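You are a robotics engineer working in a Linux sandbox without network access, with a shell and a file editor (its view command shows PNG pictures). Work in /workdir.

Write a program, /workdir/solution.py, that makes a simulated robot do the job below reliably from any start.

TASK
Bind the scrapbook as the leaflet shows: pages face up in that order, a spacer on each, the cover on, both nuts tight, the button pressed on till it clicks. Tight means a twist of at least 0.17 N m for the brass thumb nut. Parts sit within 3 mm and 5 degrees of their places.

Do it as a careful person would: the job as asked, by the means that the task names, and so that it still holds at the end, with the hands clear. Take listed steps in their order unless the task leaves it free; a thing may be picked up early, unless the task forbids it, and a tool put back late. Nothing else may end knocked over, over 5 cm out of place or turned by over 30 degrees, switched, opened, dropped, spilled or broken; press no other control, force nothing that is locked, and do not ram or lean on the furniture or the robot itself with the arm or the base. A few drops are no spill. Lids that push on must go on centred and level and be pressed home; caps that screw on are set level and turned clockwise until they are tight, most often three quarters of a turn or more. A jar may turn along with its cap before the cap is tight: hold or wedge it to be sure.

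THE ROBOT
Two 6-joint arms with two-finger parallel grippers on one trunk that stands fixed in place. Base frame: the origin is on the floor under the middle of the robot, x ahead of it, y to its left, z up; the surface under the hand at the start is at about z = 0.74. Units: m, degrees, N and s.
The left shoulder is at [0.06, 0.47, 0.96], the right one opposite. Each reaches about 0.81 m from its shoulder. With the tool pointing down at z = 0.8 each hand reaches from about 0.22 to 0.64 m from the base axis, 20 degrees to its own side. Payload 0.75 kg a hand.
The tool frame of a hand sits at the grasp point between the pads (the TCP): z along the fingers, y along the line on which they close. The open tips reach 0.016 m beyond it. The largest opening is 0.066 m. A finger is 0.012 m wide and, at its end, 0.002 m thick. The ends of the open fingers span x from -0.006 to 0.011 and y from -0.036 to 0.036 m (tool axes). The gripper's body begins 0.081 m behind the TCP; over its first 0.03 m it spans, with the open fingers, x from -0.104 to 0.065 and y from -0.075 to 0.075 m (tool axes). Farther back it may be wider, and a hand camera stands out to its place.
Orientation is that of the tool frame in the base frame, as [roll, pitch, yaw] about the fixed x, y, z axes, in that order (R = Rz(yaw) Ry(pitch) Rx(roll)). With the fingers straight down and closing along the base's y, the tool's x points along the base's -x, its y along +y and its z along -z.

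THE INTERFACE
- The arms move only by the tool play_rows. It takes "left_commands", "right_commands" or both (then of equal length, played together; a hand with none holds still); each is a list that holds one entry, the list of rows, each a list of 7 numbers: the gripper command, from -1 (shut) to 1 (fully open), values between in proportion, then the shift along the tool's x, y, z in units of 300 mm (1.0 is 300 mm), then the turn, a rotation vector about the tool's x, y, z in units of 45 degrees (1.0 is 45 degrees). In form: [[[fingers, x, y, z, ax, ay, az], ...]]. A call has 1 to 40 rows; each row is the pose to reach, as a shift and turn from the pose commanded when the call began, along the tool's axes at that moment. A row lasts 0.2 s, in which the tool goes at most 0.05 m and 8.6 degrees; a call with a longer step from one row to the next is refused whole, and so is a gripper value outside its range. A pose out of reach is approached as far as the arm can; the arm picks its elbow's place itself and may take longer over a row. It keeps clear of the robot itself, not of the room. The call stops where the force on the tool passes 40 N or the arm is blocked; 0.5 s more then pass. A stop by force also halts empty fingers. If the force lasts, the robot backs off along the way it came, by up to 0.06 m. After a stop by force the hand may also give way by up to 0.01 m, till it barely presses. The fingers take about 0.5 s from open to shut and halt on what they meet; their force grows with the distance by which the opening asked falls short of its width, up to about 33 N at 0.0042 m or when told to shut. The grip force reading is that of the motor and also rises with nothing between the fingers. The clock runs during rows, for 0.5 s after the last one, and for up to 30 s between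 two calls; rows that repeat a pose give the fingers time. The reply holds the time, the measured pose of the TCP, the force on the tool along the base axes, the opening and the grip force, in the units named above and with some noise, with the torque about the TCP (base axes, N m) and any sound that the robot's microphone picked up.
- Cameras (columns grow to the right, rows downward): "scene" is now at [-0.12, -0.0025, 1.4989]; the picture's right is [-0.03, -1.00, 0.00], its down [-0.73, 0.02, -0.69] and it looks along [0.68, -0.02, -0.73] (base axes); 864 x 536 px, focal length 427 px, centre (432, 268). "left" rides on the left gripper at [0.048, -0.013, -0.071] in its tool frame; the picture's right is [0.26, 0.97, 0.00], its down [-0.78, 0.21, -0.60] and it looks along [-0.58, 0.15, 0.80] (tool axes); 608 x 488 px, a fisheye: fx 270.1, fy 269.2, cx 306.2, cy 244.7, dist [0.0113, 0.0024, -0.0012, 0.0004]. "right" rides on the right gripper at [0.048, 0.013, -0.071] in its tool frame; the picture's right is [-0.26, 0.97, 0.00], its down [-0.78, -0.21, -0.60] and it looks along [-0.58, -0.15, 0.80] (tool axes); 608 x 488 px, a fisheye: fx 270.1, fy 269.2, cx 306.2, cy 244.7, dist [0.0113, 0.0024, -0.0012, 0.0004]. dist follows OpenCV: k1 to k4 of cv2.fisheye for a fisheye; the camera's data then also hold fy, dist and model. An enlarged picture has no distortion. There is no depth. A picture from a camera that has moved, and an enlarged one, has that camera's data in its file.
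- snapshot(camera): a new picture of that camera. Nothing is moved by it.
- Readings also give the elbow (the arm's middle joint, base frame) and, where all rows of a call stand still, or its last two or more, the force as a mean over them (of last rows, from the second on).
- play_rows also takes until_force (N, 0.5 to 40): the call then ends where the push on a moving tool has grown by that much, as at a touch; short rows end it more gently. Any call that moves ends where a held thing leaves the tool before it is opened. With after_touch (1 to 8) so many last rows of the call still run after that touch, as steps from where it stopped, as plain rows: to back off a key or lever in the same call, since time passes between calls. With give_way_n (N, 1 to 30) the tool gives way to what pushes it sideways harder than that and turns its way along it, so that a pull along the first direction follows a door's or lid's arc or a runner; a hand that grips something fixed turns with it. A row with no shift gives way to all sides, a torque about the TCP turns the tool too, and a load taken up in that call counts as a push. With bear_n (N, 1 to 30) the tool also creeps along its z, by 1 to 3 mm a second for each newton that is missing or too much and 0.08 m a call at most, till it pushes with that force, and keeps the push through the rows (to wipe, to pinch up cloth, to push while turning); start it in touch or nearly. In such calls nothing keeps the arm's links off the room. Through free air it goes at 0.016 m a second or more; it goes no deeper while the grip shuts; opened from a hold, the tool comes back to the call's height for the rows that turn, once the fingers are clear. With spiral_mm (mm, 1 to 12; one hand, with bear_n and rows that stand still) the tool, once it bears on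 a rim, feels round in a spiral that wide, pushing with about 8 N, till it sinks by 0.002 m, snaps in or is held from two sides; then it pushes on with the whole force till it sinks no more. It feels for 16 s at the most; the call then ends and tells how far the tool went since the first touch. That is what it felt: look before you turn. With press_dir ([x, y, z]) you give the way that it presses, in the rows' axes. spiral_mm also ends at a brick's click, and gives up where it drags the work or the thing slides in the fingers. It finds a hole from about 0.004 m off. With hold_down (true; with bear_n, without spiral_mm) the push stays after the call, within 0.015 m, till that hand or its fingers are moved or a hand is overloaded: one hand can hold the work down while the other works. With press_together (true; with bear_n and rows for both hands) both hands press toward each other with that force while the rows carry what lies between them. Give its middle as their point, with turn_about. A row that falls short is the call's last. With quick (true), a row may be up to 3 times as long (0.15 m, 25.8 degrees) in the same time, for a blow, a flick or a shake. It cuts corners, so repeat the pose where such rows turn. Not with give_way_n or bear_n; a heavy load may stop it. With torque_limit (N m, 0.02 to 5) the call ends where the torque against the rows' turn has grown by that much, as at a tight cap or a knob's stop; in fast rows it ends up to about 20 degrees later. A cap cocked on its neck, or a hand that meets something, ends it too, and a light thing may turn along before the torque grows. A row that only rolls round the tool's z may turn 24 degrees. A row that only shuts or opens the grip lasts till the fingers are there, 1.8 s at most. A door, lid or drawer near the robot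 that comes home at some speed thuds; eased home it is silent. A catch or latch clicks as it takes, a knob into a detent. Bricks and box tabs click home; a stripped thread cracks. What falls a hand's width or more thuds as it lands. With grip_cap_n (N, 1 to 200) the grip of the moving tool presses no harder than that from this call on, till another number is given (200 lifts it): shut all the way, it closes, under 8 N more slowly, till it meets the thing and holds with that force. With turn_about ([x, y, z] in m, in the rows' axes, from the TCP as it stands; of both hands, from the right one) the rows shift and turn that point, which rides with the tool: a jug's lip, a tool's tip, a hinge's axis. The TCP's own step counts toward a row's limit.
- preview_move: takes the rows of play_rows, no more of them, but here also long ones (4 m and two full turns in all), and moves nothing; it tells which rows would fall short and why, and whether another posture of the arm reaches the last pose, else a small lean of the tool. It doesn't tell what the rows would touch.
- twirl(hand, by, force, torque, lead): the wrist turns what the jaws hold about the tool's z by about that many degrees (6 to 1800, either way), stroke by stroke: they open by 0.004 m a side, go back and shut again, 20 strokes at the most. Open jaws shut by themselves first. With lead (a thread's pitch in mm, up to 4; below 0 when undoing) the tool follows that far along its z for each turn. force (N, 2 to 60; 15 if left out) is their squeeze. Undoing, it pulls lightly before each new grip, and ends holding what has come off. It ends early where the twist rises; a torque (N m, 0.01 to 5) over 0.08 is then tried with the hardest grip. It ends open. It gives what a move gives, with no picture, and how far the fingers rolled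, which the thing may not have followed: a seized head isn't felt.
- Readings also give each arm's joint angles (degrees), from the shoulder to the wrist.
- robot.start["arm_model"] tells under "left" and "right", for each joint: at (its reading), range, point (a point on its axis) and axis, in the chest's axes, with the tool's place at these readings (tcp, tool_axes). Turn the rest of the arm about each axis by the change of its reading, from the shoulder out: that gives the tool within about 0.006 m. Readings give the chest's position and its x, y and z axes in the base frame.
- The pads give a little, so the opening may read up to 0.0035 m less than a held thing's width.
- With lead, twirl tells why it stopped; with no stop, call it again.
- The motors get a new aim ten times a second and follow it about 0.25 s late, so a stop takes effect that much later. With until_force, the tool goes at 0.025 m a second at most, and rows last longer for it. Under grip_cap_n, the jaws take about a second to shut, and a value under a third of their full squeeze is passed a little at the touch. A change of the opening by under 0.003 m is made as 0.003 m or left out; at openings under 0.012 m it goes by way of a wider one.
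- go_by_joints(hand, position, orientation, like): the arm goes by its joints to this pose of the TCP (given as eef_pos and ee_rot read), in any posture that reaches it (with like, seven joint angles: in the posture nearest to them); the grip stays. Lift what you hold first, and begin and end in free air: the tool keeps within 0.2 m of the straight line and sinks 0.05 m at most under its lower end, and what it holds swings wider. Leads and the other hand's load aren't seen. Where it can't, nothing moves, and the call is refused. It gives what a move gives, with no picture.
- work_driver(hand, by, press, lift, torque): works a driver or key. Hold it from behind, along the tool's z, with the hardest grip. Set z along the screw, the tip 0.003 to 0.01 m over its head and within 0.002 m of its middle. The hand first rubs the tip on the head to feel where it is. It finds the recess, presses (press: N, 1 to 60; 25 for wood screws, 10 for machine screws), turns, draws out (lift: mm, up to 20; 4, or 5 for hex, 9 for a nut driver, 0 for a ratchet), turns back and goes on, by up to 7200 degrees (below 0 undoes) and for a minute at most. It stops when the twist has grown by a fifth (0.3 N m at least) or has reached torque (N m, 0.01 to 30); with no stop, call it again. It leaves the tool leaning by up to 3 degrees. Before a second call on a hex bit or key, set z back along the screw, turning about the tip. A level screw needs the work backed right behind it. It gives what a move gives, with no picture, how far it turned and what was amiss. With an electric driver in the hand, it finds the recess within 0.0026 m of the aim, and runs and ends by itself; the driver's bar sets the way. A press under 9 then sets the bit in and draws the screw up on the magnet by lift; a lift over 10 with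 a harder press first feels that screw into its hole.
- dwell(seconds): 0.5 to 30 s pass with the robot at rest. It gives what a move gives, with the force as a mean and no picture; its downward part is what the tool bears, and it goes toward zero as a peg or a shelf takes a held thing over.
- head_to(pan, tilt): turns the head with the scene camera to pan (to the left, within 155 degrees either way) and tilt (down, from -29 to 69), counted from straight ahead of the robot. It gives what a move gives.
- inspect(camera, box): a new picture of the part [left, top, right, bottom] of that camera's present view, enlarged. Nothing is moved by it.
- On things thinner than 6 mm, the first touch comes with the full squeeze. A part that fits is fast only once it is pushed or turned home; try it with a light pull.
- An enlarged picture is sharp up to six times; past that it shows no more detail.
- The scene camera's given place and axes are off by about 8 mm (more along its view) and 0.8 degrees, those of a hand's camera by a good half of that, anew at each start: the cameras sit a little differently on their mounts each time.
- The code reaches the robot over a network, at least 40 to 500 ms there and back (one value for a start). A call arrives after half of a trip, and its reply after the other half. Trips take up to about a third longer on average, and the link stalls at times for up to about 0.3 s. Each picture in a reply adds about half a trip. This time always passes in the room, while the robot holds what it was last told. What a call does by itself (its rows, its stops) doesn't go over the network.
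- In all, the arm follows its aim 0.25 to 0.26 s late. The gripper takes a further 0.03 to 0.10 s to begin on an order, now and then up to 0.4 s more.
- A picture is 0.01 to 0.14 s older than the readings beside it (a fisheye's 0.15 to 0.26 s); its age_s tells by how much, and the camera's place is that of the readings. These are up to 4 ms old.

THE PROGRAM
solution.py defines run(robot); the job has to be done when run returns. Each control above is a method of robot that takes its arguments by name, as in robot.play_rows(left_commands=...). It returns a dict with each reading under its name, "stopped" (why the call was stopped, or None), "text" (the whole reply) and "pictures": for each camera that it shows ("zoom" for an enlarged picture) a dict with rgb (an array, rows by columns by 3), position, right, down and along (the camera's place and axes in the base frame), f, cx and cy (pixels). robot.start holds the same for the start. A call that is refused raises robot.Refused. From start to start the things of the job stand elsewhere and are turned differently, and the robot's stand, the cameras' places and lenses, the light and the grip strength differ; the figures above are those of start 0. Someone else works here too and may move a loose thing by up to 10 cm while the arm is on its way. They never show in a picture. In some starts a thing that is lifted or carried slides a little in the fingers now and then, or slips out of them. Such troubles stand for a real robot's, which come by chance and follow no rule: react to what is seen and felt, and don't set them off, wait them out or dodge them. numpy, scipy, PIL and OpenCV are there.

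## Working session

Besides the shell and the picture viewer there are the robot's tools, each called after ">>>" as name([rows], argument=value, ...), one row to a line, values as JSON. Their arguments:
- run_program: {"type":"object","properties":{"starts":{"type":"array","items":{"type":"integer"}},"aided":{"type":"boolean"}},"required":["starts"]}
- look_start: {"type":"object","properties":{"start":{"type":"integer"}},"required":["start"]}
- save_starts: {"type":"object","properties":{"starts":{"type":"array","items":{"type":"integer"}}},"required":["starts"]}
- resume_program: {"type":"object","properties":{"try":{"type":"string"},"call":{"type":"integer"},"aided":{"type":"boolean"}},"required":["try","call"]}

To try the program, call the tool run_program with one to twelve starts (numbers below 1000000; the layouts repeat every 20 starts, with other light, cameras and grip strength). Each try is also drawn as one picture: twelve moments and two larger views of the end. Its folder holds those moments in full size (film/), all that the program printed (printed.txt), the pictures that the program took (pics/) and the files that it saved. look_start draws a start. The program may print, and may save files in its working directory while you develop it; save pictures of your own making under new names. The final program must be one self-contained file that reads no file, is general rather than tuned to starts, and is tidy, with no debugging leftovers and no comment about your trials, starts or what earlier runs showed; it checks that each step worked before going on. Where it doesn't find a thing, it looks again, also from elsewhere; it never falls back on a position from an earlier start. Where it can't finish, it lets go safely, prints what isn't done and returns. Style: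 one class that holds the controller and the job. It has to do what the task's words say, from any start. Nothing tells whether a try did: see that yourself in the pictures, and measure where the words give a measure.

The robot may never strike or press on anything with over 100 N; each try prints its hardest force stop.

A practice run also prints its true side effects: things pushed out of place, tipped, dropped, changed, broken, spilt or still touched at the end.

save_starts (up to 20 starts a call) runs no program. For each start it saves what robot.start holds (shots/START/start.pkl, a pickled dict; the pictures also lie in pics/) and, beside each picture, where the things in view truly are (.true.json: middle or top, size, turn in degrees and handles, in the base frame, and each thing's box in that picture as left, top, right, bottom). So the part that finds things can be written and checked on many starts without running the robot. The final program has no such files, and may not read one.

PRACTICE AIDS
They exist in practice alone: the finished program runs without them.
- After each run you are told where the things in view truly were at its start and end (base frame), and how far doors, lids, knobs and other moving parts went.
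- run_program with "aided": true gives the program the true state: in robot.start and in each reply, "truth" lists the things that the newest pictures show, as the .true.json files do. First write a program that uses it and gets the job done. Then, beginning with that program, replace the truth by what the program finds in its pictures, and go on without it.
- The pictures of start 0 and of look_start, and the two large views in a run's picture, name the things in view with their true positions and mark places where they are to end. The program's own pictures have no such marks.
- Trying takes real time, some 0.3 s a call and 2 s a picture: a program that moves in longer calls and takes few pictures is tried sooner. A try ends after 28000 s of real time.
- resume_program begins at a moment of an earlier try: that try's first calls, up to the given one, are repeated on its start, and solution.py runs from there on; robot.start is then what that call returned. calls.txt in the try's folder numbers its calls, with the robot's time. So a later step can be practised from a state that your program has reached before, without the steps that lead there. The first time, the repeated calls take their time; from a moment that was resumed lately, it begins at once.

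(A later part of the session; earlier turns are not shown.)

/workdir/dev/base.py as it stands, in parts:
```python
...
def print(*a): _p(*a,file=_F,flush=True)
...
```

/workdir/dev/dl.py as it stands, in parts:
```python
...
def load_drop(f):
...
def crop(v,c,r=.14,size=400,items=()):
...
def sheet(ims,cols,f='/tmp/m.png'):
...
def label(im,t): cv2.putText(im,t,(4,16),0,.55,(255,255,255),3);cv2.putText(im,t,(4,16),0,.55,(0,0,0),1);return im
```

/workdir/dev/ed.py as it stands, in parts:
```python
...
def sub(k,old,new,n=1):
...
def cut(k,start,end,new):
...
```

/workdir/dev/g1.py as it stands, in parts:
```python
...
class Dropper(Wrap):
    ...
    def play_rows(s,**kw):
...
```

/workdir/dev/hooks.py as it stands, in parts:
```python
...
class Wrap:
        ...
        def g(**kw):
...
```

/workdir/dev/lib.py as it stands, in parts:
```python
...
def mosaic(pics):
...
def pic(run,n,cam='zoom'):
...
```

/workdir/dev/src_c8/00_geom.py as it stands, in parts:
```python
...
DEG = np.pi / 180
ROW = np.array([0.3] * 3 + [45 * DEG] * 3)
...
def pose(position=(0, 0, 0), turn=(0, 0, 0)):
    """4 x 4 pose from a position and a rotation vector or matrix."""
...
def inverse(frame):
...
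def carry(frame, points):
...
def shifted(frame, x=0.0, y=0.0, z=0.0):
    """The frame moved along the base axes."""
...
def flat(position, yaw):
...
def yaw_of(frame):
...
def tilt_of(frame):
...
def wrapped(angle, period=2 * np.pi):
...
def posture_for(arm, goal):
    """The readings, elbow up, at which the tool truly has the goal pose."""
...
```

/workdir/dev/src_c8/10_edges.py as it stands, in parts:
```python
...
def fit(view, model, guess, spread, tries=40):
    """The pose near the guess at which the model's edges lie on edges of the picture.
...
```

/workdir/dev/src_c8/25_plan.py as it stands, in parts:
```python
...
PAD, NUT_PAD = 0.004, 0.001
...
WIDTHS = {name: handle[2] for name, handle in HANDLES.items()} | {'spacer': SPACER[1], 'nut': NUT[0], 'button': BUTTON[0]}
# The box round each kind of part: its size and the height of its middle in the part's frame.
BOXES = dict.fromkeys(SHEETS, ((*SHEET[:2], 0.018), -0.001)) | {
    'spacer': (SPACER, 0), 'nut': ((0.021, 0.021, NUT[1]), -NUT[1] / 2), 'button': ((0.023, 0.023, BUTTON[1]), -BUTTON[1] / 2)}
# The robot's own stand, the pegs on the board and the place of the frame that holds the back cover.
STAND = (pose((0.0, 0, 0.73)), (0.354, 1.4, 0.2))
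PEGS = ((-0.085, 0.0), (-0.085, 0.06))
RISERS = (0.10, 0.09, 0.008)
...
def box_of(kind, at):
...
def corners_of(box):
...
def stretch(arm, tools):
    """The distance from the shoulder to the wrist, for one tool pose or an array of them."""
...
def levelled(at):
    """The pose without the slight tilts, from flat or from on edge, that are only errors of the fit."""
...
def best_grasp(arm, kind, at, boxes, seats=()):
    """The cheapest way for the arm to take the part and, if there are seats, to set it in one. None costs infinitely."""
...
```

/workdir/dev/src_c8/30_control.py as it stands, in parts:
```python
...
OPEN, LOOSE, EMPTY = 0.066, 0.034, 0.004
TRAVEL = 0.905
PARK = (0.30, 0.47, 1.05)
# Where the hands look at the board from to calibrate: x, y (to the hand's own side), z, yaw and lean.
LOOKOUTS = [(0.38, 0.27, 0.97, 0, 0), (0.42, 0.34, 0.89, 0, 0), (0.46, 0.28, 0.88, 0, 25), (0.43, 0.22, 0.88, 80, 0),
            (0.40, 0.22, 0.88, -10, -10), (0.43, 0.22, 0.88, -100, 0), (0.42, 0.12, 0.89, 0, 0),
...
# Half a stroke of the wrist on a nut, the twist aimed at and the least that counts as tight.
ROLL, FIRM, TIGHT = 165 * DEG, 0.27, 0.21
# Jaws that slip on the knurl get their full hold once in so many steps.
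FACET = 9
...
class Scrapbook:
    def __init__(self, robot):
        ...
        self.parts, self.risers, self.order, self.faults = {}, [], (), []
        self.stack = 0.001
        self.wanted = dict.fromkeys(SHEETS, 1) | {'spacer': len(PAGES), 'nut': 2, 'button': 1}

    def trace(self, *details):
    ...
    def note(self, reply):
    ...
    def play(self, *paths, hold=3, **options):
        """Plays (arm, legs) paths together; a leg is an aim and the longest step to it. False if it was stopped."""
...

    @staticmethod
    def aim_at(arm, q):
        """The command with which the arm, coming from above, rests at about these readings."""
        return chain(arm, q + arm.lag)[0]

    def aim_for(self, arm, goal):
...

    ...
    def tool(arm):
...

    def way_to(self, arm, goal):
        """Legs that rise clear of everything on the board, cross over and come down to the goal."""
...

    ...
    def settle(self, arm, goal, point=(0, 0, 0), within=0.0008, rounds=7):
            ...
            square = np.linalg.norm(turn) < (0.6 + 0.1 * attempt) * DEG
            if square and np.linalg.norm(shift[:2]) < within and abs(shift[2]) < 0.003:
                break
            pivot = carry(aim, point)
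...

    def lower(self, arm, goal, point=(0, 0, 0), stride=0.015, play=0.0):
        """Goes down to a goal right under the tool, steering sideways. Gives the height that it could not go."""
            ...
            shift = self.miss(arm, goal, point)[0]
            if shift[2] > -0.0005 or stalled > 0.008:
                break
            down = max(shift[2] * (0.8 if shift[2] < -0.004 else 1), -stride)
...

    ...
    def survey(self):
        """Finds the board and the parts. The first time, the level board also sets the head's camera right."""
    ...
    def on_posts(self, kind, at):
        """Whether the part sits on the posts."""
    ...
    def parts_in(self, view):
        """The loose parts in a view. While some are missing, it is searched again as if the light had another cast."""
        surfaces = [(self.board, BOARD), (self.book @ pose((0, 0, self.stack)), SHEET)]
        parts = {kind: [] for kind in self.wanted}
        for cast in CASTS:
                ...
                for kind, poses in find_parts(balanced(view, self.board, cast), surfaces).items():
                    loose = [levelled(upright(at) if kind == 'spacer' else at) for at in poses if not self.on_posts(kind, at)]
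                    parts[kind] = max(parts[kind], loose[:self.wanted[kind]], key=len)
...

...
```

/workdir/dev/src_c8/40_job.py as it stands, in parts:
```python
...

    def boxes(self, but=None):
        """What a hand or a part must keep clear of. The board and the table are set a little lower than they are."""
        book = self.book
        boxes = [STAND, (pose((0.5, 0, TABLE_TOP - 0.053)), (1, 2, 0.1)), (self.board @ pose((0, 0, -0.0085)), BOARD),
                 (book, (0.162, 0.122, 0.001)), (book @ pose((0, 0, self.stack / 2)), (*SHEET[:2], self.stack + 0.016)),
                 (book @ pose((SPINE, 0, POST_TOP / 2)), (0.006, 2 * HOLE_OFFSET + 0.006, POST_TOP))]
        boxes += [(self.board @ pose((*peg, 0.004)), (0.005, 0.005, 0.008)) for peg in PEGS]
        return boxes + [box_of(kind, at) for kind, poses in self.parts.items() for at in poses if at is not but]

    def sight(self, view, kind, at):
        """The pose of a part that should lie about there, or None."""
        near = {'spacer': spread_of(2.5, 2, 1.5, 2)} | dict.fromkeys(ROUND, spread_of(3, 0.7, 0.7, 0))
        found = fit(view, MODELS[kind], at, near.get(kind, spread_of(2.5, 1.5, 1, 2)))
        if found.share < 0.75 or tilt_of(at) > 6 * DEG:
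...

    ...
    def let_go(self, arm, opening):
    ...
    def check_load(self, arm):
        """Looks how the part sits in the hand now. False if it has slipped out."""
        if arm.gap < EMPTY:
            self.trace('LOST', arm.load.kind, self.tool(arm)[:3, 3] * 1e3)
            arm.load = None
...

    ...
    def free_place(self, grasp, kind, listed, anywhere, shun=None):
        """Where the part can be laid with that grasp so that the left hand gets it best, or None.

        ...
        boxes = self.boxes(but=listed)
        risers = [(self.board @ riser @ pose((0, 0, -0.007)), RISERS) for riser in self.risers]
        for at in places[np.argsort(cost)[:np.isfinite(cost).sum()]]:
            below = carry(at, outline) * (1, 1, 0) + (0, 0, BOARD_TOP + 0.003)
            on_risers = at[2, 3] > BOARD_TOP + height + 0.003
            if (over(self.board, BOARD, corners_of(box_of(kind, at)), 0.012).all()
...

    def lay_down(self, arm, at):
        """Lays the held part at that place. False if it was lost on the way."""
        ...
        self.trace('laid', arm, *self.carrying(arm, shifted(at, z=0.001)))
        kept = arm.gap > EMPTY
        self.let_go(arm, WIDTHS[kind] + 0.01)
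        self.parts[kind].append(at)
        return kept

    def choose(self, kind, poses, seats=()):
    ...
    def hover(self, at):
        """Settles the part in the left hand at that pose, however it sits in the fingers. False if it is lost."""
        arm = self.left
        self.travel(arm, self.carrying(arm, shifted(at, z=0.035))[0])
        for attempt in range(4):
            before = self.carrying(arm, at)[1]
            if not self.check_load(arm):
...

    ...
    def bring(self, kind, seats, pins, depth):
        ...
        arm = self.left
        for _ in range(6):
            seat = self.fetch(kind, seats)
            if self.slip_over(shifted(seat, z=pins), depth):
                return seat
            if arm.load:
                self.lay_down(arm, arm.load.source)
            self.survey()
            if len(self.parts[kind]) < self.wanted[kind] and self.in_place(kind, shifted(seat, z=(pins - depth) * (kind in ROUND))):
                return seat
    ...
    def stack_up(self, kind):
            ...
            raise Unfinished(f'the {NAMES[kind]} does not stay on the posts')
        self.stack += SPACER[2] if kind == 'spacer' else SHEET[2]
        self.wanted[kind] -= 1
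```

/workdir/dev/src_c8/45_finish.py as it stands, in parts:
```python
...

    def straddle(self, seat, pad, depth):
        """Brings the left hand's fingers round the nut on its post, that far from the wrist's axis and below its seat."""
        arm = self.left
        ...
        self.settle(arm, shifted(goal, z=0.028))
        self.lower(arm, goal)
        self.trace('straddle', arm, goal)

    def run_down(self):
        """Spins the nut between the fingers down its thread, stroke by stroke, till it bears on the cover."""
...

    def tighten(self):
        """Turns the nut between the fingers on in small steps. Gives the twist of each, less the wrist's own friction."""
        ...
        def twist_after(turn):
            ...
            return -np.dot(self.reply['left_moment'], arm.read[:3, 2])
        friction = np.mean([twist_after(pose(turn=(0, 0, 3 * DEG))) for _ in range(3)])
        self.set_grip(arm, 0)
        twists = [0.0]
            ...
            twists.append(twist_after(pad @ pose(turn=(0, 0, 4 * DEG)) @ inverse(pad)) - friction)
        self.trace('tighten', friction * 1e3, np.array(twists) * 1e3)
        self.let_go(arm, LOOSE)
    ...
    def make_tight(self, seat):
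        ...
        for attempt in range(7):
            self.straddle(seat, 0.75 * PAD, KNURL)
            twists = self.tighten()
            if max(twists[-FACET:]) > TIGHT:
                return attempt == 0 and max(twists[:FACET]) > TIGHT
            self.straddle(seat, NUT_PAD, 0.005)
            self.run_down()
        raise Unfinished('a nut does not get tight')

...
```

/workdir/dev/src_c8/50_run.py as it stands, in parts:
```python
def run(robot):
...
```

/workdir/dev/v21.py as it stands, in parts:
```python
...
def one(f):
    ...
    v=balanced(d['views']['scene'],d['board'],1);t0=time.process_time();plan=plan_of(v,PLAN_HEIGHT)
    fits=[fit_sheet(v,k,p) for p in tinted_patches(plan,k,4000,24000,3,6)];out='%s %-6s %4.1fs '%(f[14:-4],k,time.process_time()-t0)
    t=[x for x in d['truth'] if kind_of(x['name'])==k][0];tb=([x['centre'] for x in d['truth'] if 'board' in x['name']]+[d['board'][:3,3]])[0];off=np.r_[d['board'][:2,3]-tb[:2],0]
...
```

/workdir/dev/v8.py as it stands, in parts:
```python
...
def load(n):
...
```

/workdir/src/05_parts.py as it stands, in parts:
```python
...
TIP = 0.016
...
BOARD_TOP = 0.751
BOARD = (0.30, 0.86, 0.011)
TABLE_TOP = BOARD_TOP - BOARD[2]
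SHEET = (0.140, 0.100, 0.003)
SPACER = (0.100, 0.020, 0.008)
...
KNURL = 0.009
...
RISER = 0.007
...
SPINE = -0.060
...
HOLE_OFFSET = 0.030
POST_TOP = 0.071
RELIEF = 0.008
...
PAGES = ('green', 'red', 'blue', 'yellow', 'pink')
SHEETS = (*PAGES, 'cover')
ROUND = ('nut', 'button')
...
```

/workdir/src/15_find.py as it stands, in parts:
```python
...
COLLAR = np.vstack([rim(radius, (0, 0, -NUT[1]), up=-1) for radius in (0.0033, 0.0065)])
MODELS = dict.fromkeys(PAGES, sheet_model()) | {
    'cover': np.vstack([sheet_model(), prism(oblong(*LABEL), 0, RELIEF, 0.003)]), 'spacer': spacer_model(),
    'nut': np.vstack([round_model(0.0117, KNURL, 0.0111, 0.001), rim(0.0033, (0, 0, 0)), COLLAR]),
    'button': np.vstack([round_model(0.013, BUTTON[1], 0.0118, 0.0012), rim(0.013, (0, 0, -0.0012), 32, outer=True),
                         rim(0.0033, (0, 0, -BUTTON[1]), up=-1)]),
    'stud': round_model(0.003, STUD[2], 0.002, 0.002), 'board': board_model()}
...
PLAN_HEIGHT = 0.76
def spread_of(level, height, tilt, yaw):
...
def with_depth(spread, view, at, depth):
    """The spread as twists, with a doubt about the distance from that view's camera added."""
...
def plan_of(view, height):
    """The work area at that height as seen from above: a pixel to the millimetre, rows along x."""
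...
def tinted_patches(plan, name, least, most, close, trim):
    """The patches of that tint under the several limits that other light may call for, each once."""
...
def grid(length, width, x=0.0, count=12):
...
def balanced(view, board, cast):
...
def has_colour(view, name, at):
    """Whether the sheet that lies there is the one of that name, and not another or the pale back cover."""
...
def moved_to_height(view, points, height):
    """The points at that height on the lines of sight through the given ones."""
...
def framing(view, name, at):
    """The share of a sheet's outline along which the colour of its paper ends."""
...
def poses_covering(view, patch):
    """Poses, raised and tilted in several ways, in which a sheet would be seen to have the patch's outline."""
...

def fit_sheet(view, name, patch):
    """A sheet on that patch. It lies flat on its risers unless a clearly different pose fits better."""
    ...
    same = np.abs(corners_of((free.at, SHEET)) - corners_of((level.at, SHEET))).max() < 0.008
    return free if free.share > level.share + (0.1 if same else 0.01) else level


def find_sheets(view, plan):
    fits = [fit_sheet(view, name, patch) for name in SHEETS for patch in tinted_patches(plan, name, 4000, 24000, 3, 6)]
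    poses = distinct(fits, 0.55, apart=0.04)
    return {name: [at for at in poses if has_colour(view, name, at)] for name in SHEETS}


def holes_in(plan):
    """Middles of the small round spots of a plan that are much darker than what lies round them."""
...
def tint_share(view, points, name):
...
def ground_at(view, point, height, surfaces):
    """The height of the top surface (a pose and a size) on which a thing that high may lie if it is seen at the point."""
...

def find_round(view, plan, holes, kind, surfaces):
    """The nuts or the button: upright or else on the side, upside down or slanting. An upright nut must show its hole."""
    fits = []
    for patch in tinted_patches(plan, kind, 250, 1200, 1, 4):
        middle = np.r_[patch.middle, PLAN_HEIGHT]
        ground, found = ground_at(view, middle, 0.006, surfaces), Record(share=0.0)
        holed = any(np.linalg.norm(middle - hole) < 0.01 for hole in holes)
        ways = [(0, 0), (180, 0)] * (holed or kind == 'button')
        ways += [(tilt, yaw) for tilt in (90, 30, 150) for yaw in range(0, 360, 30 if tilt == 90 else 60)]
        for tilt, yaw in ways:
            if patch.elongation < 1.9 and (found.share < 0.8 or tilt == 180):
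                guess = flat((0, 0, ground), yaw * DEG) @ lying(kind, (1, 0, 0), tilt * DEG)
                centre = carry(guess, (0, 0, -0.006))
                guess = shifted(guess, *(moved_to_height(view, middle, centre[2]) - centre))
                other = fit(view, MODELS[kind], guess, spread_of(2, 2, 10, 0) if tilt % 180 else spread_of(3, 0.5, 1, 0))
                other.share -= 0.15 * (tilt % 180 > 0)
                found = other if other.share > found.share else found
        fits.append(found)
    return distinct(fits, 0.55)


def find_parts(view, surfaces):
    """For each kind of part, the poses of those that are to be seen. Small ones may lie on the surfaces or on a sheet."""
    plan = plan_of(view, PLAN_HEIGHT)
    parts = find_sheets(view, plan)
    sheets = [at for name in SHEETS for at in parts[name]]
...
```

```bash
cd /workdir; PYTHONPATH=dev python3 - <<'E'
from ed import *
cut('15','def find_round(view','def find_parts','''def find_round(view, plan, holes, kind, surfaces):
    """The nuts or the button: upright or else upside down, on the side or slanting."""
    fits = []
    for patch in tinted_patches(plan, kind, 250, 1200, 1, 4):
        middle = np.r_[patch.middle, PLAN_HEIGHT]
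        ground, found = ground_at(view, middle, 0.006, surfaces), Record(share=0.0)
        holed = any(np.linalg.norm(middle - hole) < 0.01 for hole in holes)
        ways = [(0, 0)] * (holed == (kind == 'nut')) + [(180, 0)] * holed
        ways += [(tilt, yaw) for tilt in (90, 30, 150) for yaw in range(0, 360, 30 if tilt == 90 else 60)]
        for tilt, yaw in ways:
            if patch.elongation < 1.9 and (found.share < 0.8 or tilt == 180):
                guess = flat((0, 0, ground), yaw * DEG) @ lying(kind, (1, 0, 0), tilt * DEG)
                centre = carry(guess, (0, 0, -0.006))
                guess = shifted(guess, *(moved_to_height(view, middle, centre[2]) - centre))
                other = fit(view, MODELS[kind], guess, spread_of(2, 2, 10, 0) if tilt % 180 else spread_of(3, 0.5, 1, 0))
                if tilt == 180 and kind == 'nut':
                    other.share *= 1.2 * fit(view, COLLAR, other.at, spread_of(0.2, 0.2, 0.1, 0)).share
                if tilt % 180:
                    other.share = other.share * tint_share(view, carry(other.at, grid(0.012, 0.012) - (0, 0, 0.005)), kind) ** 0.5 - 0.15
                found = other if other.share > found.share else found
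        fits.append(found)
    return distinct(fits, 0.55)


''')
E
cat > dev/v23.py <<'E'
"""round parts on drop pictures against the truth"""
exec(open('/workdir/dev/dl.py').read())
from multiprocessing import Pool
def one(f):
    d=load_drop(f);v=balanced(d['views']['scene'],d['board'],1);plan=plan_of(v,PLAN_HEIGHT);t0=time.process_time()
    tb=([x['centre'] for x in d['truth'] if 'board' in x['name']]+[None])[0];off=np.r_[d['board'][:2,3]-tb[:2],0] if tb else np.zeros(3)
    holes=[np.r_[h,PLAN_HEIGHT] for h in holes_in(plan)];S=[(d['board'],BOARD),(d['book']@pose((0,0,d['stack'])),SHEET)];out='';ims=[]
    global distinct
    keep=distinct;got=[]
    distinct=lambda fits,least,apart=.015:(got.append(fits),keep(fits,least,apart))[1]
    for k in ROUND:
        P=find_round(v,plan,holes,k,S);T=[x for x in d['truth'] if k in x['name']]
        for at in P:
            sh=max(x.share for x in got[-1] if getattr(x,'at',None) is at);c=carry(at,(0,0,-.006))
            t=min(T,key=lambda t:np.linalg.norm(c-off-t['centre']));e=(c-off-t['centre'])*1e3;far=np.linalg.norm(e)>45
            bad=np.abs(e).max()>(6 if tb else 20) or abs(tilt_of(at)/DEG-t['tilt'])>15
            if bad or t['tilt']>3 and k==d['kind']: out+=' | %s%s %s %.0f/%d %.2f'%('FALSE ' if far else 'BAD ' if bad else '',k,e.round().astype(int),tilt_of(at)/DEG,t['tilt'],sh)
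            if bad and (k==d['kind'] or far): ims.append(label(crop(v,c,.05,200,[(MODELS[k],at)]),f[14:-4]+k))
        if k==d['kind']:
            for t in T:
                if not any(np.linalg.norm(carry(at,(0,0,-.006))-off-t['centre'])<.045 for at in P): out+=' | MISS %s %s t%d'%(k,np.array(t['centre'])*1e3,t['tilt']);ims.append(label(crop(v,t['centre']+off,.05,200),'M'+f[14:-4]))
    distinct=keep
    return '%s %-6s'%(f[14:-4],d['kind'])+out if out else None,ims
if __name__=='__main__':
    F=[f for f in sorted(glob.glob('runs/036_start*/drop*.pkl')) if not sys.argv[1:] or any(a in f for a in sys.argv[1:])];I=[]
    F=[f for f in F if pickle.load(open(f,'rb'))['kind'] in ROUND]
    for o,ims in Pool(2).imap(one,F):
        if o: print(o,flush=True)
        I+=ims
    if I: sheet(I[:36],9)
E
time python3 dev/v23.py
```

```text
85/drop339 nut    | nut [-1  2  0] 180/180 0.90
85/drop405 nut    | nut [-1  2  0] 180/180 0.82
85/drop448 button | BAD button [-3  0  3] 1/19 0.80
85/drop470 nut    | nut [-1  2  0] 180/180 0.90 | BAD nut [-7 -1  9] 0/0 0.88 | BAD button [-3  0  3] 1/19 0.75
86/drop191 nut    | MISS nut [528. 226. 825.] t0
86/drop235 button | button [1 0 1] 180/180 0.94
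86/drop258 nut    | MISS nut [528. 226. 825.] t0
86/drop334 button | BAD button [-6 -2  9] 180/180 0.97
86/drop356 nut    | MISS nut [528. 226. 825.] t0 | BAD button [-6 -2  9] 180/180 0.97
88/drop243 nut    | FALSE button [ 422 -204  -12] 0/0 0.60
88/drop284 button | FALSE button [ 424 -208  -12] 0/0 0.62
88/drop304 nut    | nut [ 4  1 -3] 179/169 0.90 | BAD nut [-7 -5  5] 106/169 0.71 | FALSE button [ 424 -208  -12] 0/0 0.59
88/drop344 button | BAD nut [-7 -7  2] 158/169 0.76 | button [1 1 0] 92/90 0.72 | FALSE button [ 341 -233  -20] 0/90 0.58
88/drop379 nut    | nut [-4 -4  4] 160/171 0.69 | FALSE button [ 332 -232  -13] 74/90 0.56
91/drop307 button | button [ 0 -1  1] 180/180 0.98
91/drop329 nut    | BAD nut [-7  1  0] 88/90 0.68
91/drop397 button | button [0 0 1] 180/180 0.94
91/drop420 nut    | BAD nut [-3 -3 -1] 146/90 0.63
95/drop296 nut    | BAD nut [0 0 5] 0/158 0.74
95/drop340 nut    | BAD nut [0 0 5] 1/159 0.75 | BAD nut [2 0 1] 0/180 0.73
95/drop543 nut    | nut [-1 -1  8] 180/180 0.85 | nut [5 0 2] 41/42 0.66
99/drop293 button | BAD button [-2 -1  3] 1/19 0.62
99/drop314 nut    | BAD button [-2 -1  3] 1/19 0.63
99/drop360 nut    | nut [ 1 -1  0] 180/180 1.02 | BAD button [-2 -1  3] 1/19 0.67
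real	0m15.779s
user	0m30.028s
sys	0m0.769s
```

View /tmp/m.png

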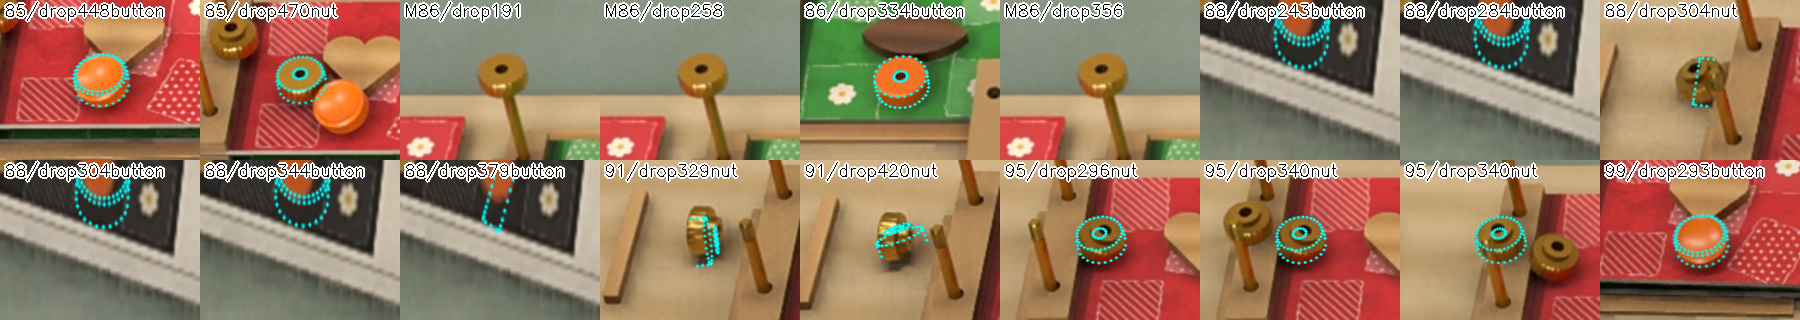

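```bash
cd /workdir; PYTHONPATH=dev python3 - <<'E'
from ed import *
# boxes and surfaces
sub('25','''BOXES = dict.fromkeys(SHEETS, ((*SHEET[:2], 0.018), -0.001)) | {''','''BOXES = dict.fromkeys(SHEETS, ((*SHEET[:2], 0.010), -0.005)) | {''')
sub('25','''# The robot's own stand,''','''DECORATION = (pose((0.012, 0, 0)), (0.056, 0.064, 2 * RELIEF - 0.002))
# The robot's own stand,''')
cut('40','    def boxes(self, but=None):','    def sight(','''    def boxes(self, but=None):
        """What a hand or a part must keep clear of. The board and the table are set a little lower than they are."""
        def standing(x, size, height):
            return self.book @ pose((x, 0, height / 2 - 0.003)), (*size, height + 0.004)
        parts = [(kind, at) for kind, poses in self.parts.items() for at in poses if at is not but]
        sheets = [at for kind, at in parts if kind in SHEETS] + [self.book @ pose((0, 0, self.face))] * (self.face > SHEET[2])
        boxes = [STAND, (pose((0.5, 0, TABLE_TOP - 0.053)), (1, 2, 0.1)), (self.board @ pose((0, 0, -0.0085)), BOARD),
                 standing(0, (0.162, 0.122), 0.001), standing(0, SHEET[:2], self.face),
                 standing(SPINE, SPACER[1::-1], self.stack), standing(SPINE, (0.006, 2 * HOLE_OFFSET + 0.006), POST_TOP)]
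        boxes += [(self.board @ pose((*peg, 0.004)), (0.005, 0.005, 0.008)) for peg in PEGS]
        return boxes + [box_of(*part) for part in parts] + [(at @ DECORATION[0], DECORATION[1]) for at in sheets]

''')
sub('40','(0, 0, BOARD_TOP + 0.003)\n','(0, 0, BOARD_TOP + 0.001)\n')
sub('40','riser @ pose((0, 0, -0.007)), RISERS)','riser @ pose((0, 0, -0.008)), RISERS)')
sub('30','        self.stack = 0.001\n','        self.stack = self.face = 0.001\n')
sub('40','''        self.stack += SPACER[2] if kind == 'spacer' else SHEET[2]
''','''        self.stack += SPACER[2] if kind == 'spacer' else SHEET[2]
        self.face = self.face if kind == 'spacer' else self.stack
''')
sub('30','''(self.book @ pose((0, 0, self.stack)), SHEET)]
''','''(self.book @ pose((0, 0, self.face)), SHEET),
                    (self.book @ pose((SPINE, 0, self.stack)), SPACER[1::-1])]
''')
sub('30','''for at in poses if not self.on_posts(kind, at)]''','''for at in poses
                             if at[0, 3] < LEAFLET and not self.on_posts(kind, at)]''')
sub('30','''TRAVEL = 0.905
''','''TRAVEL = 0.905
# What is seen beyond this x is a picture on the leaflet.
LEAFLET = 0.70
''')
# slips
sub('30','''    def way_to(self, arm, goal):''','''    @staticmethod
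    def slipped(arm):
        return arm.load is not None and arm.gap < EMPTY

    def way_to(self, arm, goal):''')
sub('30','''            if square and np.linalg.norm(shift[:2]) < within and abs(shift[2]) < 0.003:
''','''            if self.slipped(arm) or square and np.linalg.norm(shift[:2]) < within and abs(shift[2]) < 0.003:
''')
sub('30','''            if shift[2] > -0.0005 or stalled > 0.008:
''','''            if shift[2] > -0.0005 or stalled > 0.008 or self.slipped(arm):
''')
sub('40','''        if arm.gap < EMPTY:
            self.trace('LOST\'''','''        if self.slipped(arm):
            self.trace('LOST\'''')
sub('40','''        kept = arm.gap > EMPTY
        self.let_go(arm, WIDTHS[kind] + 0.01)
        self.parts[kind].append(at)
        return kept
''','''        kept = not self.slipped(arm)
        self.let_go(arm, WIDTHS[kind] + 0.01)
        self.parts[kind].append(at)
        return kept

    def put_back(self, arm):
        """Lays down what the hand holds, if anything: on a free place or else where it came from."""
        if arm.load:
            place = self.free_place(Record(arm=arm, grip=inverse(arm.load.held)), arm.load.kind, None, True)
            self.lay_down(arm, arm.load.source if place is None else place)
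''')
sub('40','''            if arm.load:
                self.lay_down(arm, arm.load.source)
            self.survey()
''','''            self.put_back(self.left)
            self.survey()
''')
sub('40','''        """
        arm = self.left
        for _ in range(6):
            seat = self.fetch''','''        """
        for _ in range(6):
            seat = self.fetch''')
sub('45','''            if arm.load:
                self.lay_down(arm, arm.load.source)
            seat = self.bring''','''            self.put_back(arm)
            seat = self.bring''')
sub('45','''            if arm.load:
                self.lay_down(arm, arm.load.source)
        if self.home''','''            self.put_back(arm)
        if self.home''')
# nuts
sub('30','''ROLL, FIRM, TIGHT = 165 * DEG, 0.27, 0.21
''','''ROLL, FIRM, TIGHT = 165 * DEG, 0.30, 0.22
# How far the fingers reach down a nut's side, and by how much the joints' friction holds a lowered tool above its aim.
BITE, SLACK = 0.008, 0.0035
''')
sub('45','''    def straddle(self, seat, pad, depth):
        """Brings the left hand's fingers round the nut on its post, that far from the wrist's axis and below its seat."""''','''    def straddle(self, seat, pad, depth=BITE):
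        """Brings the left hand's fingers round the part in that seat, that far from the wrist's axis and down its side."""''')
sub('45','''        self.lower(arm, goal)
        self.trace('straddle', arm, goal)
''','''        self.lower(arm, goal)
        self.play((arm, [(shifted(arm.aim, z=SLACK), 0.004)]), hold=0)
        self.trace('straddle', arm, goal)
''')
cut('45','    def run_down(self):','    def tighten(self):','''    def sag(self, seat):
        """By how much the left hand's fingers are too low for a nut in that seat."""
        return seat[2, 3] + TIP - BITE - self.tool(self.left)[2, 3]

    def run_down(self, seat):
        """Spins the nut between the fingers down its thread, stroke by stroke, till it bears on the cover.

        The fingers stay off the cover, as they would press the stack together.
        """
        arm, parts = self.left, np.linspace(0, 1, 15)
        for stroke in range(10):
            turn, rise = min(arm.q[5] + ROLL, 2 * ROLL), np.clip(0.7 * self.sag(seat), -0.001, 0.0025) * (stroke > 0)
            forth = [(0, 0.002 - rise, turn * part) for part in (0, *parts, 1)]
            back = [(LOOSE, -rise, turn - 2 * ROLL * part) for part in parts]
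            rows = [[2 * opening / OPEN - 1, *map(float, np.array([0, 0, push, 0, 0, roll]) / ROW)] for opening, push, roll in forth + back]
            self.note(self.robot.play_rows(left_commands=[rows], torque_limit=0.15))
            self.trace('stroke', self.tool(arm)[:3, 3] * 1e3, arm.q[5] / DEG, arm.force, arm.gap * 1e3)
            arm.aim = arm.read if self.reply['stopped'] else arm.aim @ pose((0, 0, -rise), (0, 0, turn - 2 * ROLL))
            if self.reply['stopped']:
                break
        self.let_go(arm, LOOSE)

''')
sub('45','''    def tighten(self):''','''    def tighten(self, seat):''')
sub('45','''        friction = np.mean([twist_after(pose(turn=(0, 0, 3 * DEG))) for _ in range(3)])
''','''        friction = np.mean([twist_after(pose((0, 0, -np.clip(self.sag(seat), 0, 0.002)), (0, 0, 3 * DEG))) for _ in range(3)])
''')
sub('45',"self.trace('tighten', friction * 1e3, np.array(twists) * 1e3)","self.trace('tighten', friction * 1e3, np.array(twists) * 1e3, 'sag', self.sag(seat) * 1e3)")
sub('45','''            self.straddle(seat, 0.75 * PAD, KNURL)
            twists = self.tighten()''','''            self.straddle(seat, 0.75 * PAD)
            twists = self.tighten(seat)''')
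sub('45','''            self.straddle(seat, NUT_PAD, 0.005)
            self.run_down()
        raise''','''            self.straddle(seat, NUT_PAD)
            self.run_down(seat)
        raise''')
sub('45','''                self.straddle(seat, NUT_PAD, 0.005)
            self.run_down()''','''                self.straddle(seat, NUT_PAD)
            self.run_down(seat)''')
E
cat > dev/v24.py <<'E'
"""planner on the dropped sheets"""
exec(open('/workdir/dev/dl.py').read())
A=[a for a in pickle.load(open('/tmp/sheets.pkl','rb')) if a]
for f,at in A:
    d=pickle.load(open(f,'rb'));j=Scrapbook.__new__(Scrapbook);vars(j).update(d['state']);k=d['kind'];j.face=j.stack-.008;at=levelled(at)
    if tilt_of(at)<.02 and at[2,3]<.765: continue
    j.parts={k:[at]};seats=[j.book@pose((0,0,j.stack+.003))]
    G=[best_grasp(a,k,at,j.boxes(but=at),s) for a,s in((j.left,seats),(j.left,()),(j.right,()))]
    print(f[14:-4],'%-6s'%k,(at[:3,3]*1e3).round(),'n',at[:3,2],'cost',np.array([g.cost for g in G]),[('%.0f'%(stretch(g.arm,at@g.grip)*1e3),np.round((posture_for(g.arm,at@g.grip)/DEG)[3:]).tolist()) for g in G if g.cost<np.inf][:1])
E
python3 dev/v21.py >/dev/null; python3 dev/v24.py
```

```text
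85/drop492 blue   [442. 298. 766.] n [-0.    0.1   0.99] cost [0.88 0.66  inf] [('386', [2.0, 29.0, 29.0])]
85/drop557 pink   [426. 216. 799.] n [-0.72 -0.25  0.64] cost [0.74 0.11  inf] [('370', [-88.0, 56.0, 123.0])]
85/drop651 yellow [442.  64. 770.] n [ 0.01 -0.15  0.99] cost [1.78 1.55 1.95] [('541', [-29.0, 61.0, 74.0])]
85/drop732 cover  [457. 134. 788.] n [-0.12 -0.16  0.98] cost [0.94 0.73  inf] [('522', [-21.0, 59.0, 59.0])]
86/drop467 yellow [489. 138. 773.] n [ 0. -0.  1.] cost [0.43 0.23  inf] [('546', [-0.0, 65.0, 42.0])]
86/drop489 pink   [491. 148. 805.] n [-0.02 -0.47  0.88] cost [1.04 1.01  inf] [('542', [-29.0, 69.0, 28.0])]
86/drop540 cover  [391.  65. 763.] n [ 0.   -0.07  1.  ] cost [0.98 0.8  3.59] [('527', [-14.0, 57.0, 61.0])]
86/drop645 cover  [402.  77. 773.] n [-0.24 -0.09  0.97] cost [0.95 0.16 4.21] [('495', [-32.0, 48.0, 72.0])]
88/drop424 yellow [503. 151. 781.] n [ 0. -0.  1.] cost [0.29 0.1   inf] [('532', [2.0, 65.0, 37.0])]
88/drop445 pink   [512. 165. 790.] n [0.   0.12 0.99] cost [0.03 0.01  inf] [('524', [8.0, 61.0, 7.0])]
88/drop512 blue   [455. 274. 797.] n [0.03 0.59 0.81] cost [0.22 0.04  inf] [('393', [52.0, 50.0, -28.0])]
91/drop489 yellow [428. 118. 772.] n [-0.15 -0.12  0.98] cost [0.36 0.16  inf] [('518', [-12.0, 63.0, 47.0])]
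91/drop635 yellow [492. 160. 781.] n [ 0. -0.  1.] cost [0.31 0.1   inf] [('544', [0.0, 69.0, 28.0])]
91/drop709 cover  [430. 109. 777.] n [-0.25 -0.13  0.96] cost [0.95 0.16  inf] [('497', [-33.0, 52.0, 65.0])]
95/drop654 pink   [506. 156. 806.] n [ 0.01 -0.46  0.89] cost [1.29 1.26  inf] [('547', [-28.0, 72.0, 33.0])]
95/drop698 cover  [444.  35. 769.] n [ 0.16 -0.22  0.96] cost [1.94 1.75  inf] [('522', [2.0, 41.0, -4.0])]
95/drop744 yellow [510. 274. 799.] n [-0.01  0.6   0.8 ] cost [0.25 0.04  inf] [('444', [48.0, 52.0, -19.0])]
95/drop807 cover  [481.  84. 788.] n [ 0.05 -0.39  0.92] cost [1.99 1.8   inf] [('543', [-37.0, 59.0, 51.0])]
99/drop382 blue   [466. 245. 806.] n [-0.08  0.74  0.67] cost [0.28 0.09  inf] [('393', [67.0, 50.0, -34.0])]
99/drop425 yellow [445.  89. 775.] n [-0.   -0.22  0.98] cost [0.95 0.75  inf] [('542', [-20.0, 68.0, 60.0])]
99/drop447 pink   [485. 147. 820.] n [-0.05 -0.6   0.8 ] cost [1.32 1.29  inf] [('548', [-36.0, 78.0, 31.0])]
99/drop522 cover  [435.  56. 785.] n [-0.01 -0.4   0.92] cost [2.99 2.8  1.64] [('554', [-46.0, 71.0, 73.0])]
```

```bash
cd /workdir; ls runs/036_start89/pics | head -14; head -8 runs/036_start89/calls.txt | cut -c1-120; ls -d runs/0[23]*_start* | wc -l; cat > dev/v22.py <<'E'
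"""initial survey on earlier runs against the truth"""
exec(open('/workdir/dev/dl.py').read())
from multiprocessing import Pool
import os
def kind_of(n):
    for k in ('spacer','nut','button',*PAGES):
        if k in n: return k
    return 'cover' if 'front cover' in n else None
def centre(k,at): return carry(at,(0,0,{'nut':-.007,'button':-.005,'spacer':0}.get(k,.002)))
def one(run):
    Z=sorted(int(f[:3]) for f in os.listdir(run+'/pics') if f.endswith('zoom.png'))[:3];S=[pic(run,n) for n in Z]
    S=[p for p in S if abs(p['cy']-S[0]['cy'])<1 or 0]
    v=mosaic(S);T={}
    for l in open(run+'/truth.txt'):
        n,t,tr=json.loads(l)
        if n>8: break
        for i,x in enumerate(tr): T[(x['name'],tuple(np.round(x['centre'],2)))]=x
    T=list(T.values());j=Scrapbook.__new__(Scrapbook);t0=time.process_time()
    vars(j).update(board=None,book=None,stack=.001,face=.001,scene=Record(frame=v.frame),left=0,right=0,wanted=dict.fromkeys(SHEETS,1)|{'spacer':5,'nut':2,'button':1})
    j.park=lambda*a:0;j.scene_view=lambda:v;j.survey();P=j.parts
    tb=[x['centre'] for x in T if 'board' in x['name']][0];off=np.r_[j.board[:2,3]-tb[:2],0];R=flat((0,0,0),-yaw_of(j.board))[:3,:3]
    out='%s %4.1fs'%(run[5:],time.process_time()-t0);ims=[]
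    for k in P:
        U=[x for x in T if kind_of(x['name'])==k]
        for at in P[k]:
            c=R@(centre(k,at)-j.board[:3,3])+j.board[:3,3]-off
            t=min(U,key=lambda t:np.linalg.norm(c-t['centre']));e=(c-t['centre'])*1e3
            tt=t['tilt'] if k!='spacer' else min(t['tilt'],180-t['tilt']);ye=wrapped(yaw_of(at)-t['yaw']*DEG)/DEG if k in SHEETS else 0
            if np.abs(e).max()>3.5 or abs(tilt_of(at)/DEG-tt)>5 or abs(ye)>5: out+=' | %s %s %.0f/%d y%.0f'%(k,e.round().astype(int),tilt_of(at)/DEG,tt,ye);ims.append(label(crop(v,at[:3,3],.12 if k in SHEETS else .06,300,[(MODELS[k],at)]),run[5:]+k))
        if len(P[k])<j.wanted[k]: out+=' | MISSING '+k
    return out,ims
if __name__=='__main__':
    F=[f for f in sorted(glob.glob('runs/0[3-9]*_start*')) if os.path.exists(f+'/begin.ckpt') and os.path.exists(f+'/truth.txt') and os.path.getsize(f+'/truth.txt') and (not sys.argv[1:] or any(a in f for a in sys.argv[1:]))];I=[]
    for o,ims in Pool(2).imap(one,F):
        print(o,flush=True) if '|' in o else print('.',end='');I+=ims
    print(len(F))
    if I: sheet(I[:30],min(6,len(I)))
E
time python3 dev/v22.py
```

```text
000_left.json
000_left.png
000_right.json
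000_right.png
000_scene.json
000_scene.png
003_scene.json
003_scene.png
004_zoom.json
004_zoom.png
005_zoom.json
005_zoom.png
006_zoom.json
006_zoom.png
1 3.4 s play_rows
2 4.6 s head_to
3 4.7 s snapshot
4 4.9 s inspect
5 5.0 s inspect
6 5.2 s inspect
7 7.2 s inspect
8 10.8 s play_rows
45
..034_start65  3.1s | spacer [-2  0  4] 27/36 y0
.034_start75  3.9s | spacer [-3  2  5] 26/34 y0
034_start77  3.4s | spacer [ 1  0 -3] 25/19 y0
...........035_start80  6.2s | cover [-16   5  14] 0/0 y2
..036_start85  4.3s | spacer [-3  0  5] 25/36 y0
036_start86  6.6s | cover [-4  2  5] 0/0 y-1
....036_start95  3.6s | spacer [-1  0  2] 28/34 y0
.036_start97  5.8s | spacer [ 2  0 -3] 26/19 y0
.30
real	1m15.527s
user	2m26.265s
sys	0m1.092s
```

```bash
cd /workdir; cat > /tmp/t.py <<'E'
src=open('/workdir/dev/v22.py').read().split("if __name__")[0]
exec(src)
code=open('/workdir/src/15_find.py').read();a=code.index('def fit_sheet');b=code.index('def find_sheets')
exec(code[a:b].replace("    return free if","    name=='cover' and print(name,'%.2f %.2f'%(level.share,free.share),level.at[:3,3]*1e3,free.at[:3,3]*1e3,tilt_of(free.at)/DEG,framing(view,name,level.at),framing(view,name,free.at))\n    return free if"))
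for r in('runs/035_start80','runs/036_start86'):
    o,I=one(r);print(o)
    cv2.imwrite('/tmp/m%s.png'%r[-2:],cv2.resize(I[0],None,fx=2,fy=2))
cv2.imwrite('/tmp/m.png',np.hstack([cv2.imread('/tmp/m80.png'),cv2.imread('/tmp/m86.png')]))
E
python3 /tmp/t.py
```

```text
cover 0.73 0.75 [ 505.71 -322.79  762.93] [ 490.98 -317.66  774.59] 5.058648643407056 0.6305645082819372 0.7248615511007273
cover 0.35 0.45 [ 754.66 -148.65  761.79] [ 780.46 -150.17  740.  ] 7.41136936447741 0.24630175336503296 0.36955147157975293
cover 0.73 0.75 [ 505.91 -322.9   762.7 ] [ 490.28 -317.34  775.41] 5.008144039539262 0.6318282783894014 0.7244086867914056
cover 0.21 0.43 [ 255.68 -270.71  759.93] [ 245.21 -258.31  817.47] 61.706726354597656 0.14616178333918475 0.07015903500045968
035_start80  6.1s | cover [-16   5  14] 0/0 y2
cover 0.86 0.87 [ 501.23 -322.39  763.16] [ 499.21 -321.37  765.51] 0.20826186555648357 0.8402658062300759 0.8345779737839983
cover 0.36 0.87 [ 498.6  -302.99  762.34] [ 498.52 -321.05  766.29] 0.27288333156521966 0.27595071704830487 0.8330920543022887
cover 0.86 0.87 [ 501.38 -322.47  762.98] [ 499.23 -321.38  765.49] 0.20523149820072906 0.8430444467340805 0.8348523263831583
cover 0.34 0.36 [256.28 237.2  760.43] [221.55 229.67 801.3 ] 37.60534514361084 0.3287427732461487 0.30109070590446824
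cover 0.17 0.44 [ 261.45 -223.42  759.96] [ 245.72 -218.28  796.39] 62.06602441289776 0.00504442946392763 0.08240566781317274
036_start86  6.2s | cover [-4  2  5] 0/0 y-1
```

View /tmp/m.png

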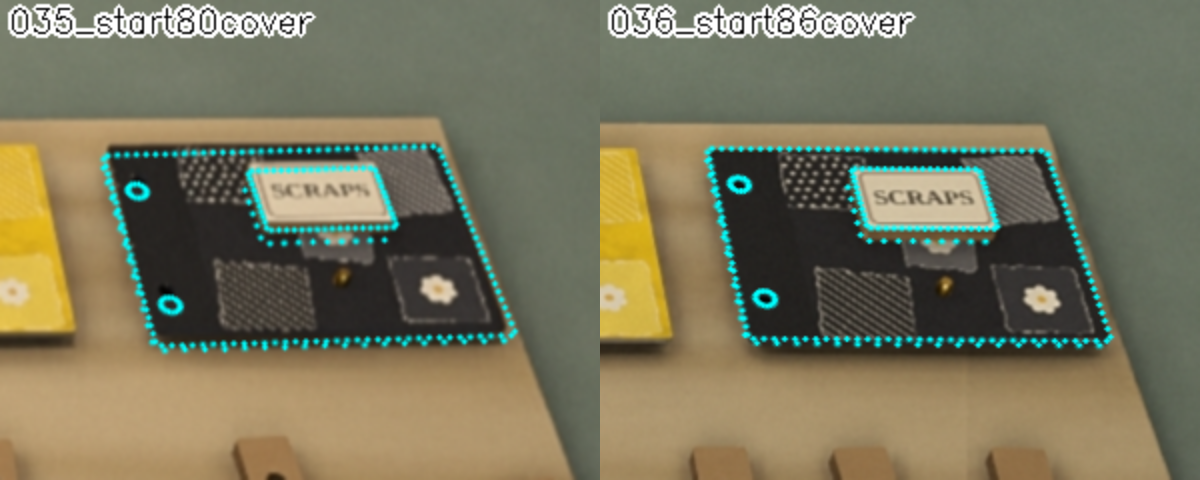

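```bash
cd /workdir; PYTHONPATH=dev python3 - <<'E'
from ed import *
cut('15','def fit_sheet(view','def holes_in','''def fit_sheet(view, name, patch, surfaces):
    """A sheet on that patch. It lies flat on risers or on the stack unless another pose fits clearly better."""
    def best(guesses, spread, tries):
        fits = [fit(view, MODELS[name], at, spread(at), tries) for guess in guesses for at in (guess, guess @ flat((0, 0, 0), np.pi))]
        for found in fits:
            possible = tilt_of(found.at) < 65 * DEG and corners_of((found.at, SHEET))[:, 2].min() > TABLE_TOP - 0.01
            found.share = possible * (found.share + framing(view, name, found.at)) / 2
        return max(fits, key=lambda found: found.share)

    def loosely(at):
        return with_depth(spread_of(2, 2, 6, 3), view, at, 15)
    middle, raised = np.r_[patch.middle, PLAN_HEIGHT], RISER + SHEET[2]
    middle = moved_to_height(view, middle, ground_at(view, middle, raised, surfaces) + raised)
    level = best([flat(middle, patch.yaw)], lambda at: spread_of(4, 2, 1.5, 3), 40)
    if level.share > 0.9:
        return level
    free = best([level.at, *poses_covering(view, patch)], loosely, 100)
    free = max(free, best([free.at], loosely, 100), key=lambda found: found.share)
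    free.share -= 0.06
    return max(level, free, key=lambda found: found.share)


def find_sheets(view, plan, surfaces):
    fits = [fit_sheet(view, name, patch, surfaces) for name in SHEETS for patch in tinted_patches(plan, name, 4000, 24000, 3, 6)]
    poses = distinct(fits, 0.55, apart=0.04)
    return {name: [at for at in poses if has_colour(view, name, at)] for name in SHEETS}


''')
sub('15','find_sheets(view, plan)\n','find_sheets(view, plan, surfaces)\n')
sub('dev/v21.py','fit_sheet(v,k,p)',"fit_sheet(v,k,p,[(d['board'],BOARD),(d['book']@pose((0,0,d['stack']-.008)),SHEET)])")
E
python3 dev/v21.py | grep -E "BAD|NONE|e\[.*[5-9]\]"; python3 dev/v22.py
```

```text
85/drop492 blue    0.4s     e[ 2 14 -6] tilt 6/7 y1 fr 0.93 0.93
88/drop400 blue    1.0s BAD e[ 21 -12  -6] tilt 3/3 y-0 fr 0.93 0.89
88/drop445 pink    0.3s BAD e[ 19 -14  -5] tilt 6/7 y-0 fr 0.92 0.92
88/drop512 blue    1.5s BAD e[ 14 -15   2] tilt 36/36 y-1 fr 0.80 0.83 0.83
..034_start65  5.2s | spacer [-2  0  4] 27/36 y0
.034_start75  4.3s | spacer [-3  2  5] 26/34 y0
034_start77  4.1s | spacer [ 1  0 -3] 25/19 y0
..............036_start85  4.3s | spacer [-3  0  5] 25/36 y0
.....036_start95  3.5s | spacer [-1  0  2] 28/34 y0
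.036_start97 14.8s | spacer [ 2  0 -3] 26/19 y0
.30
```

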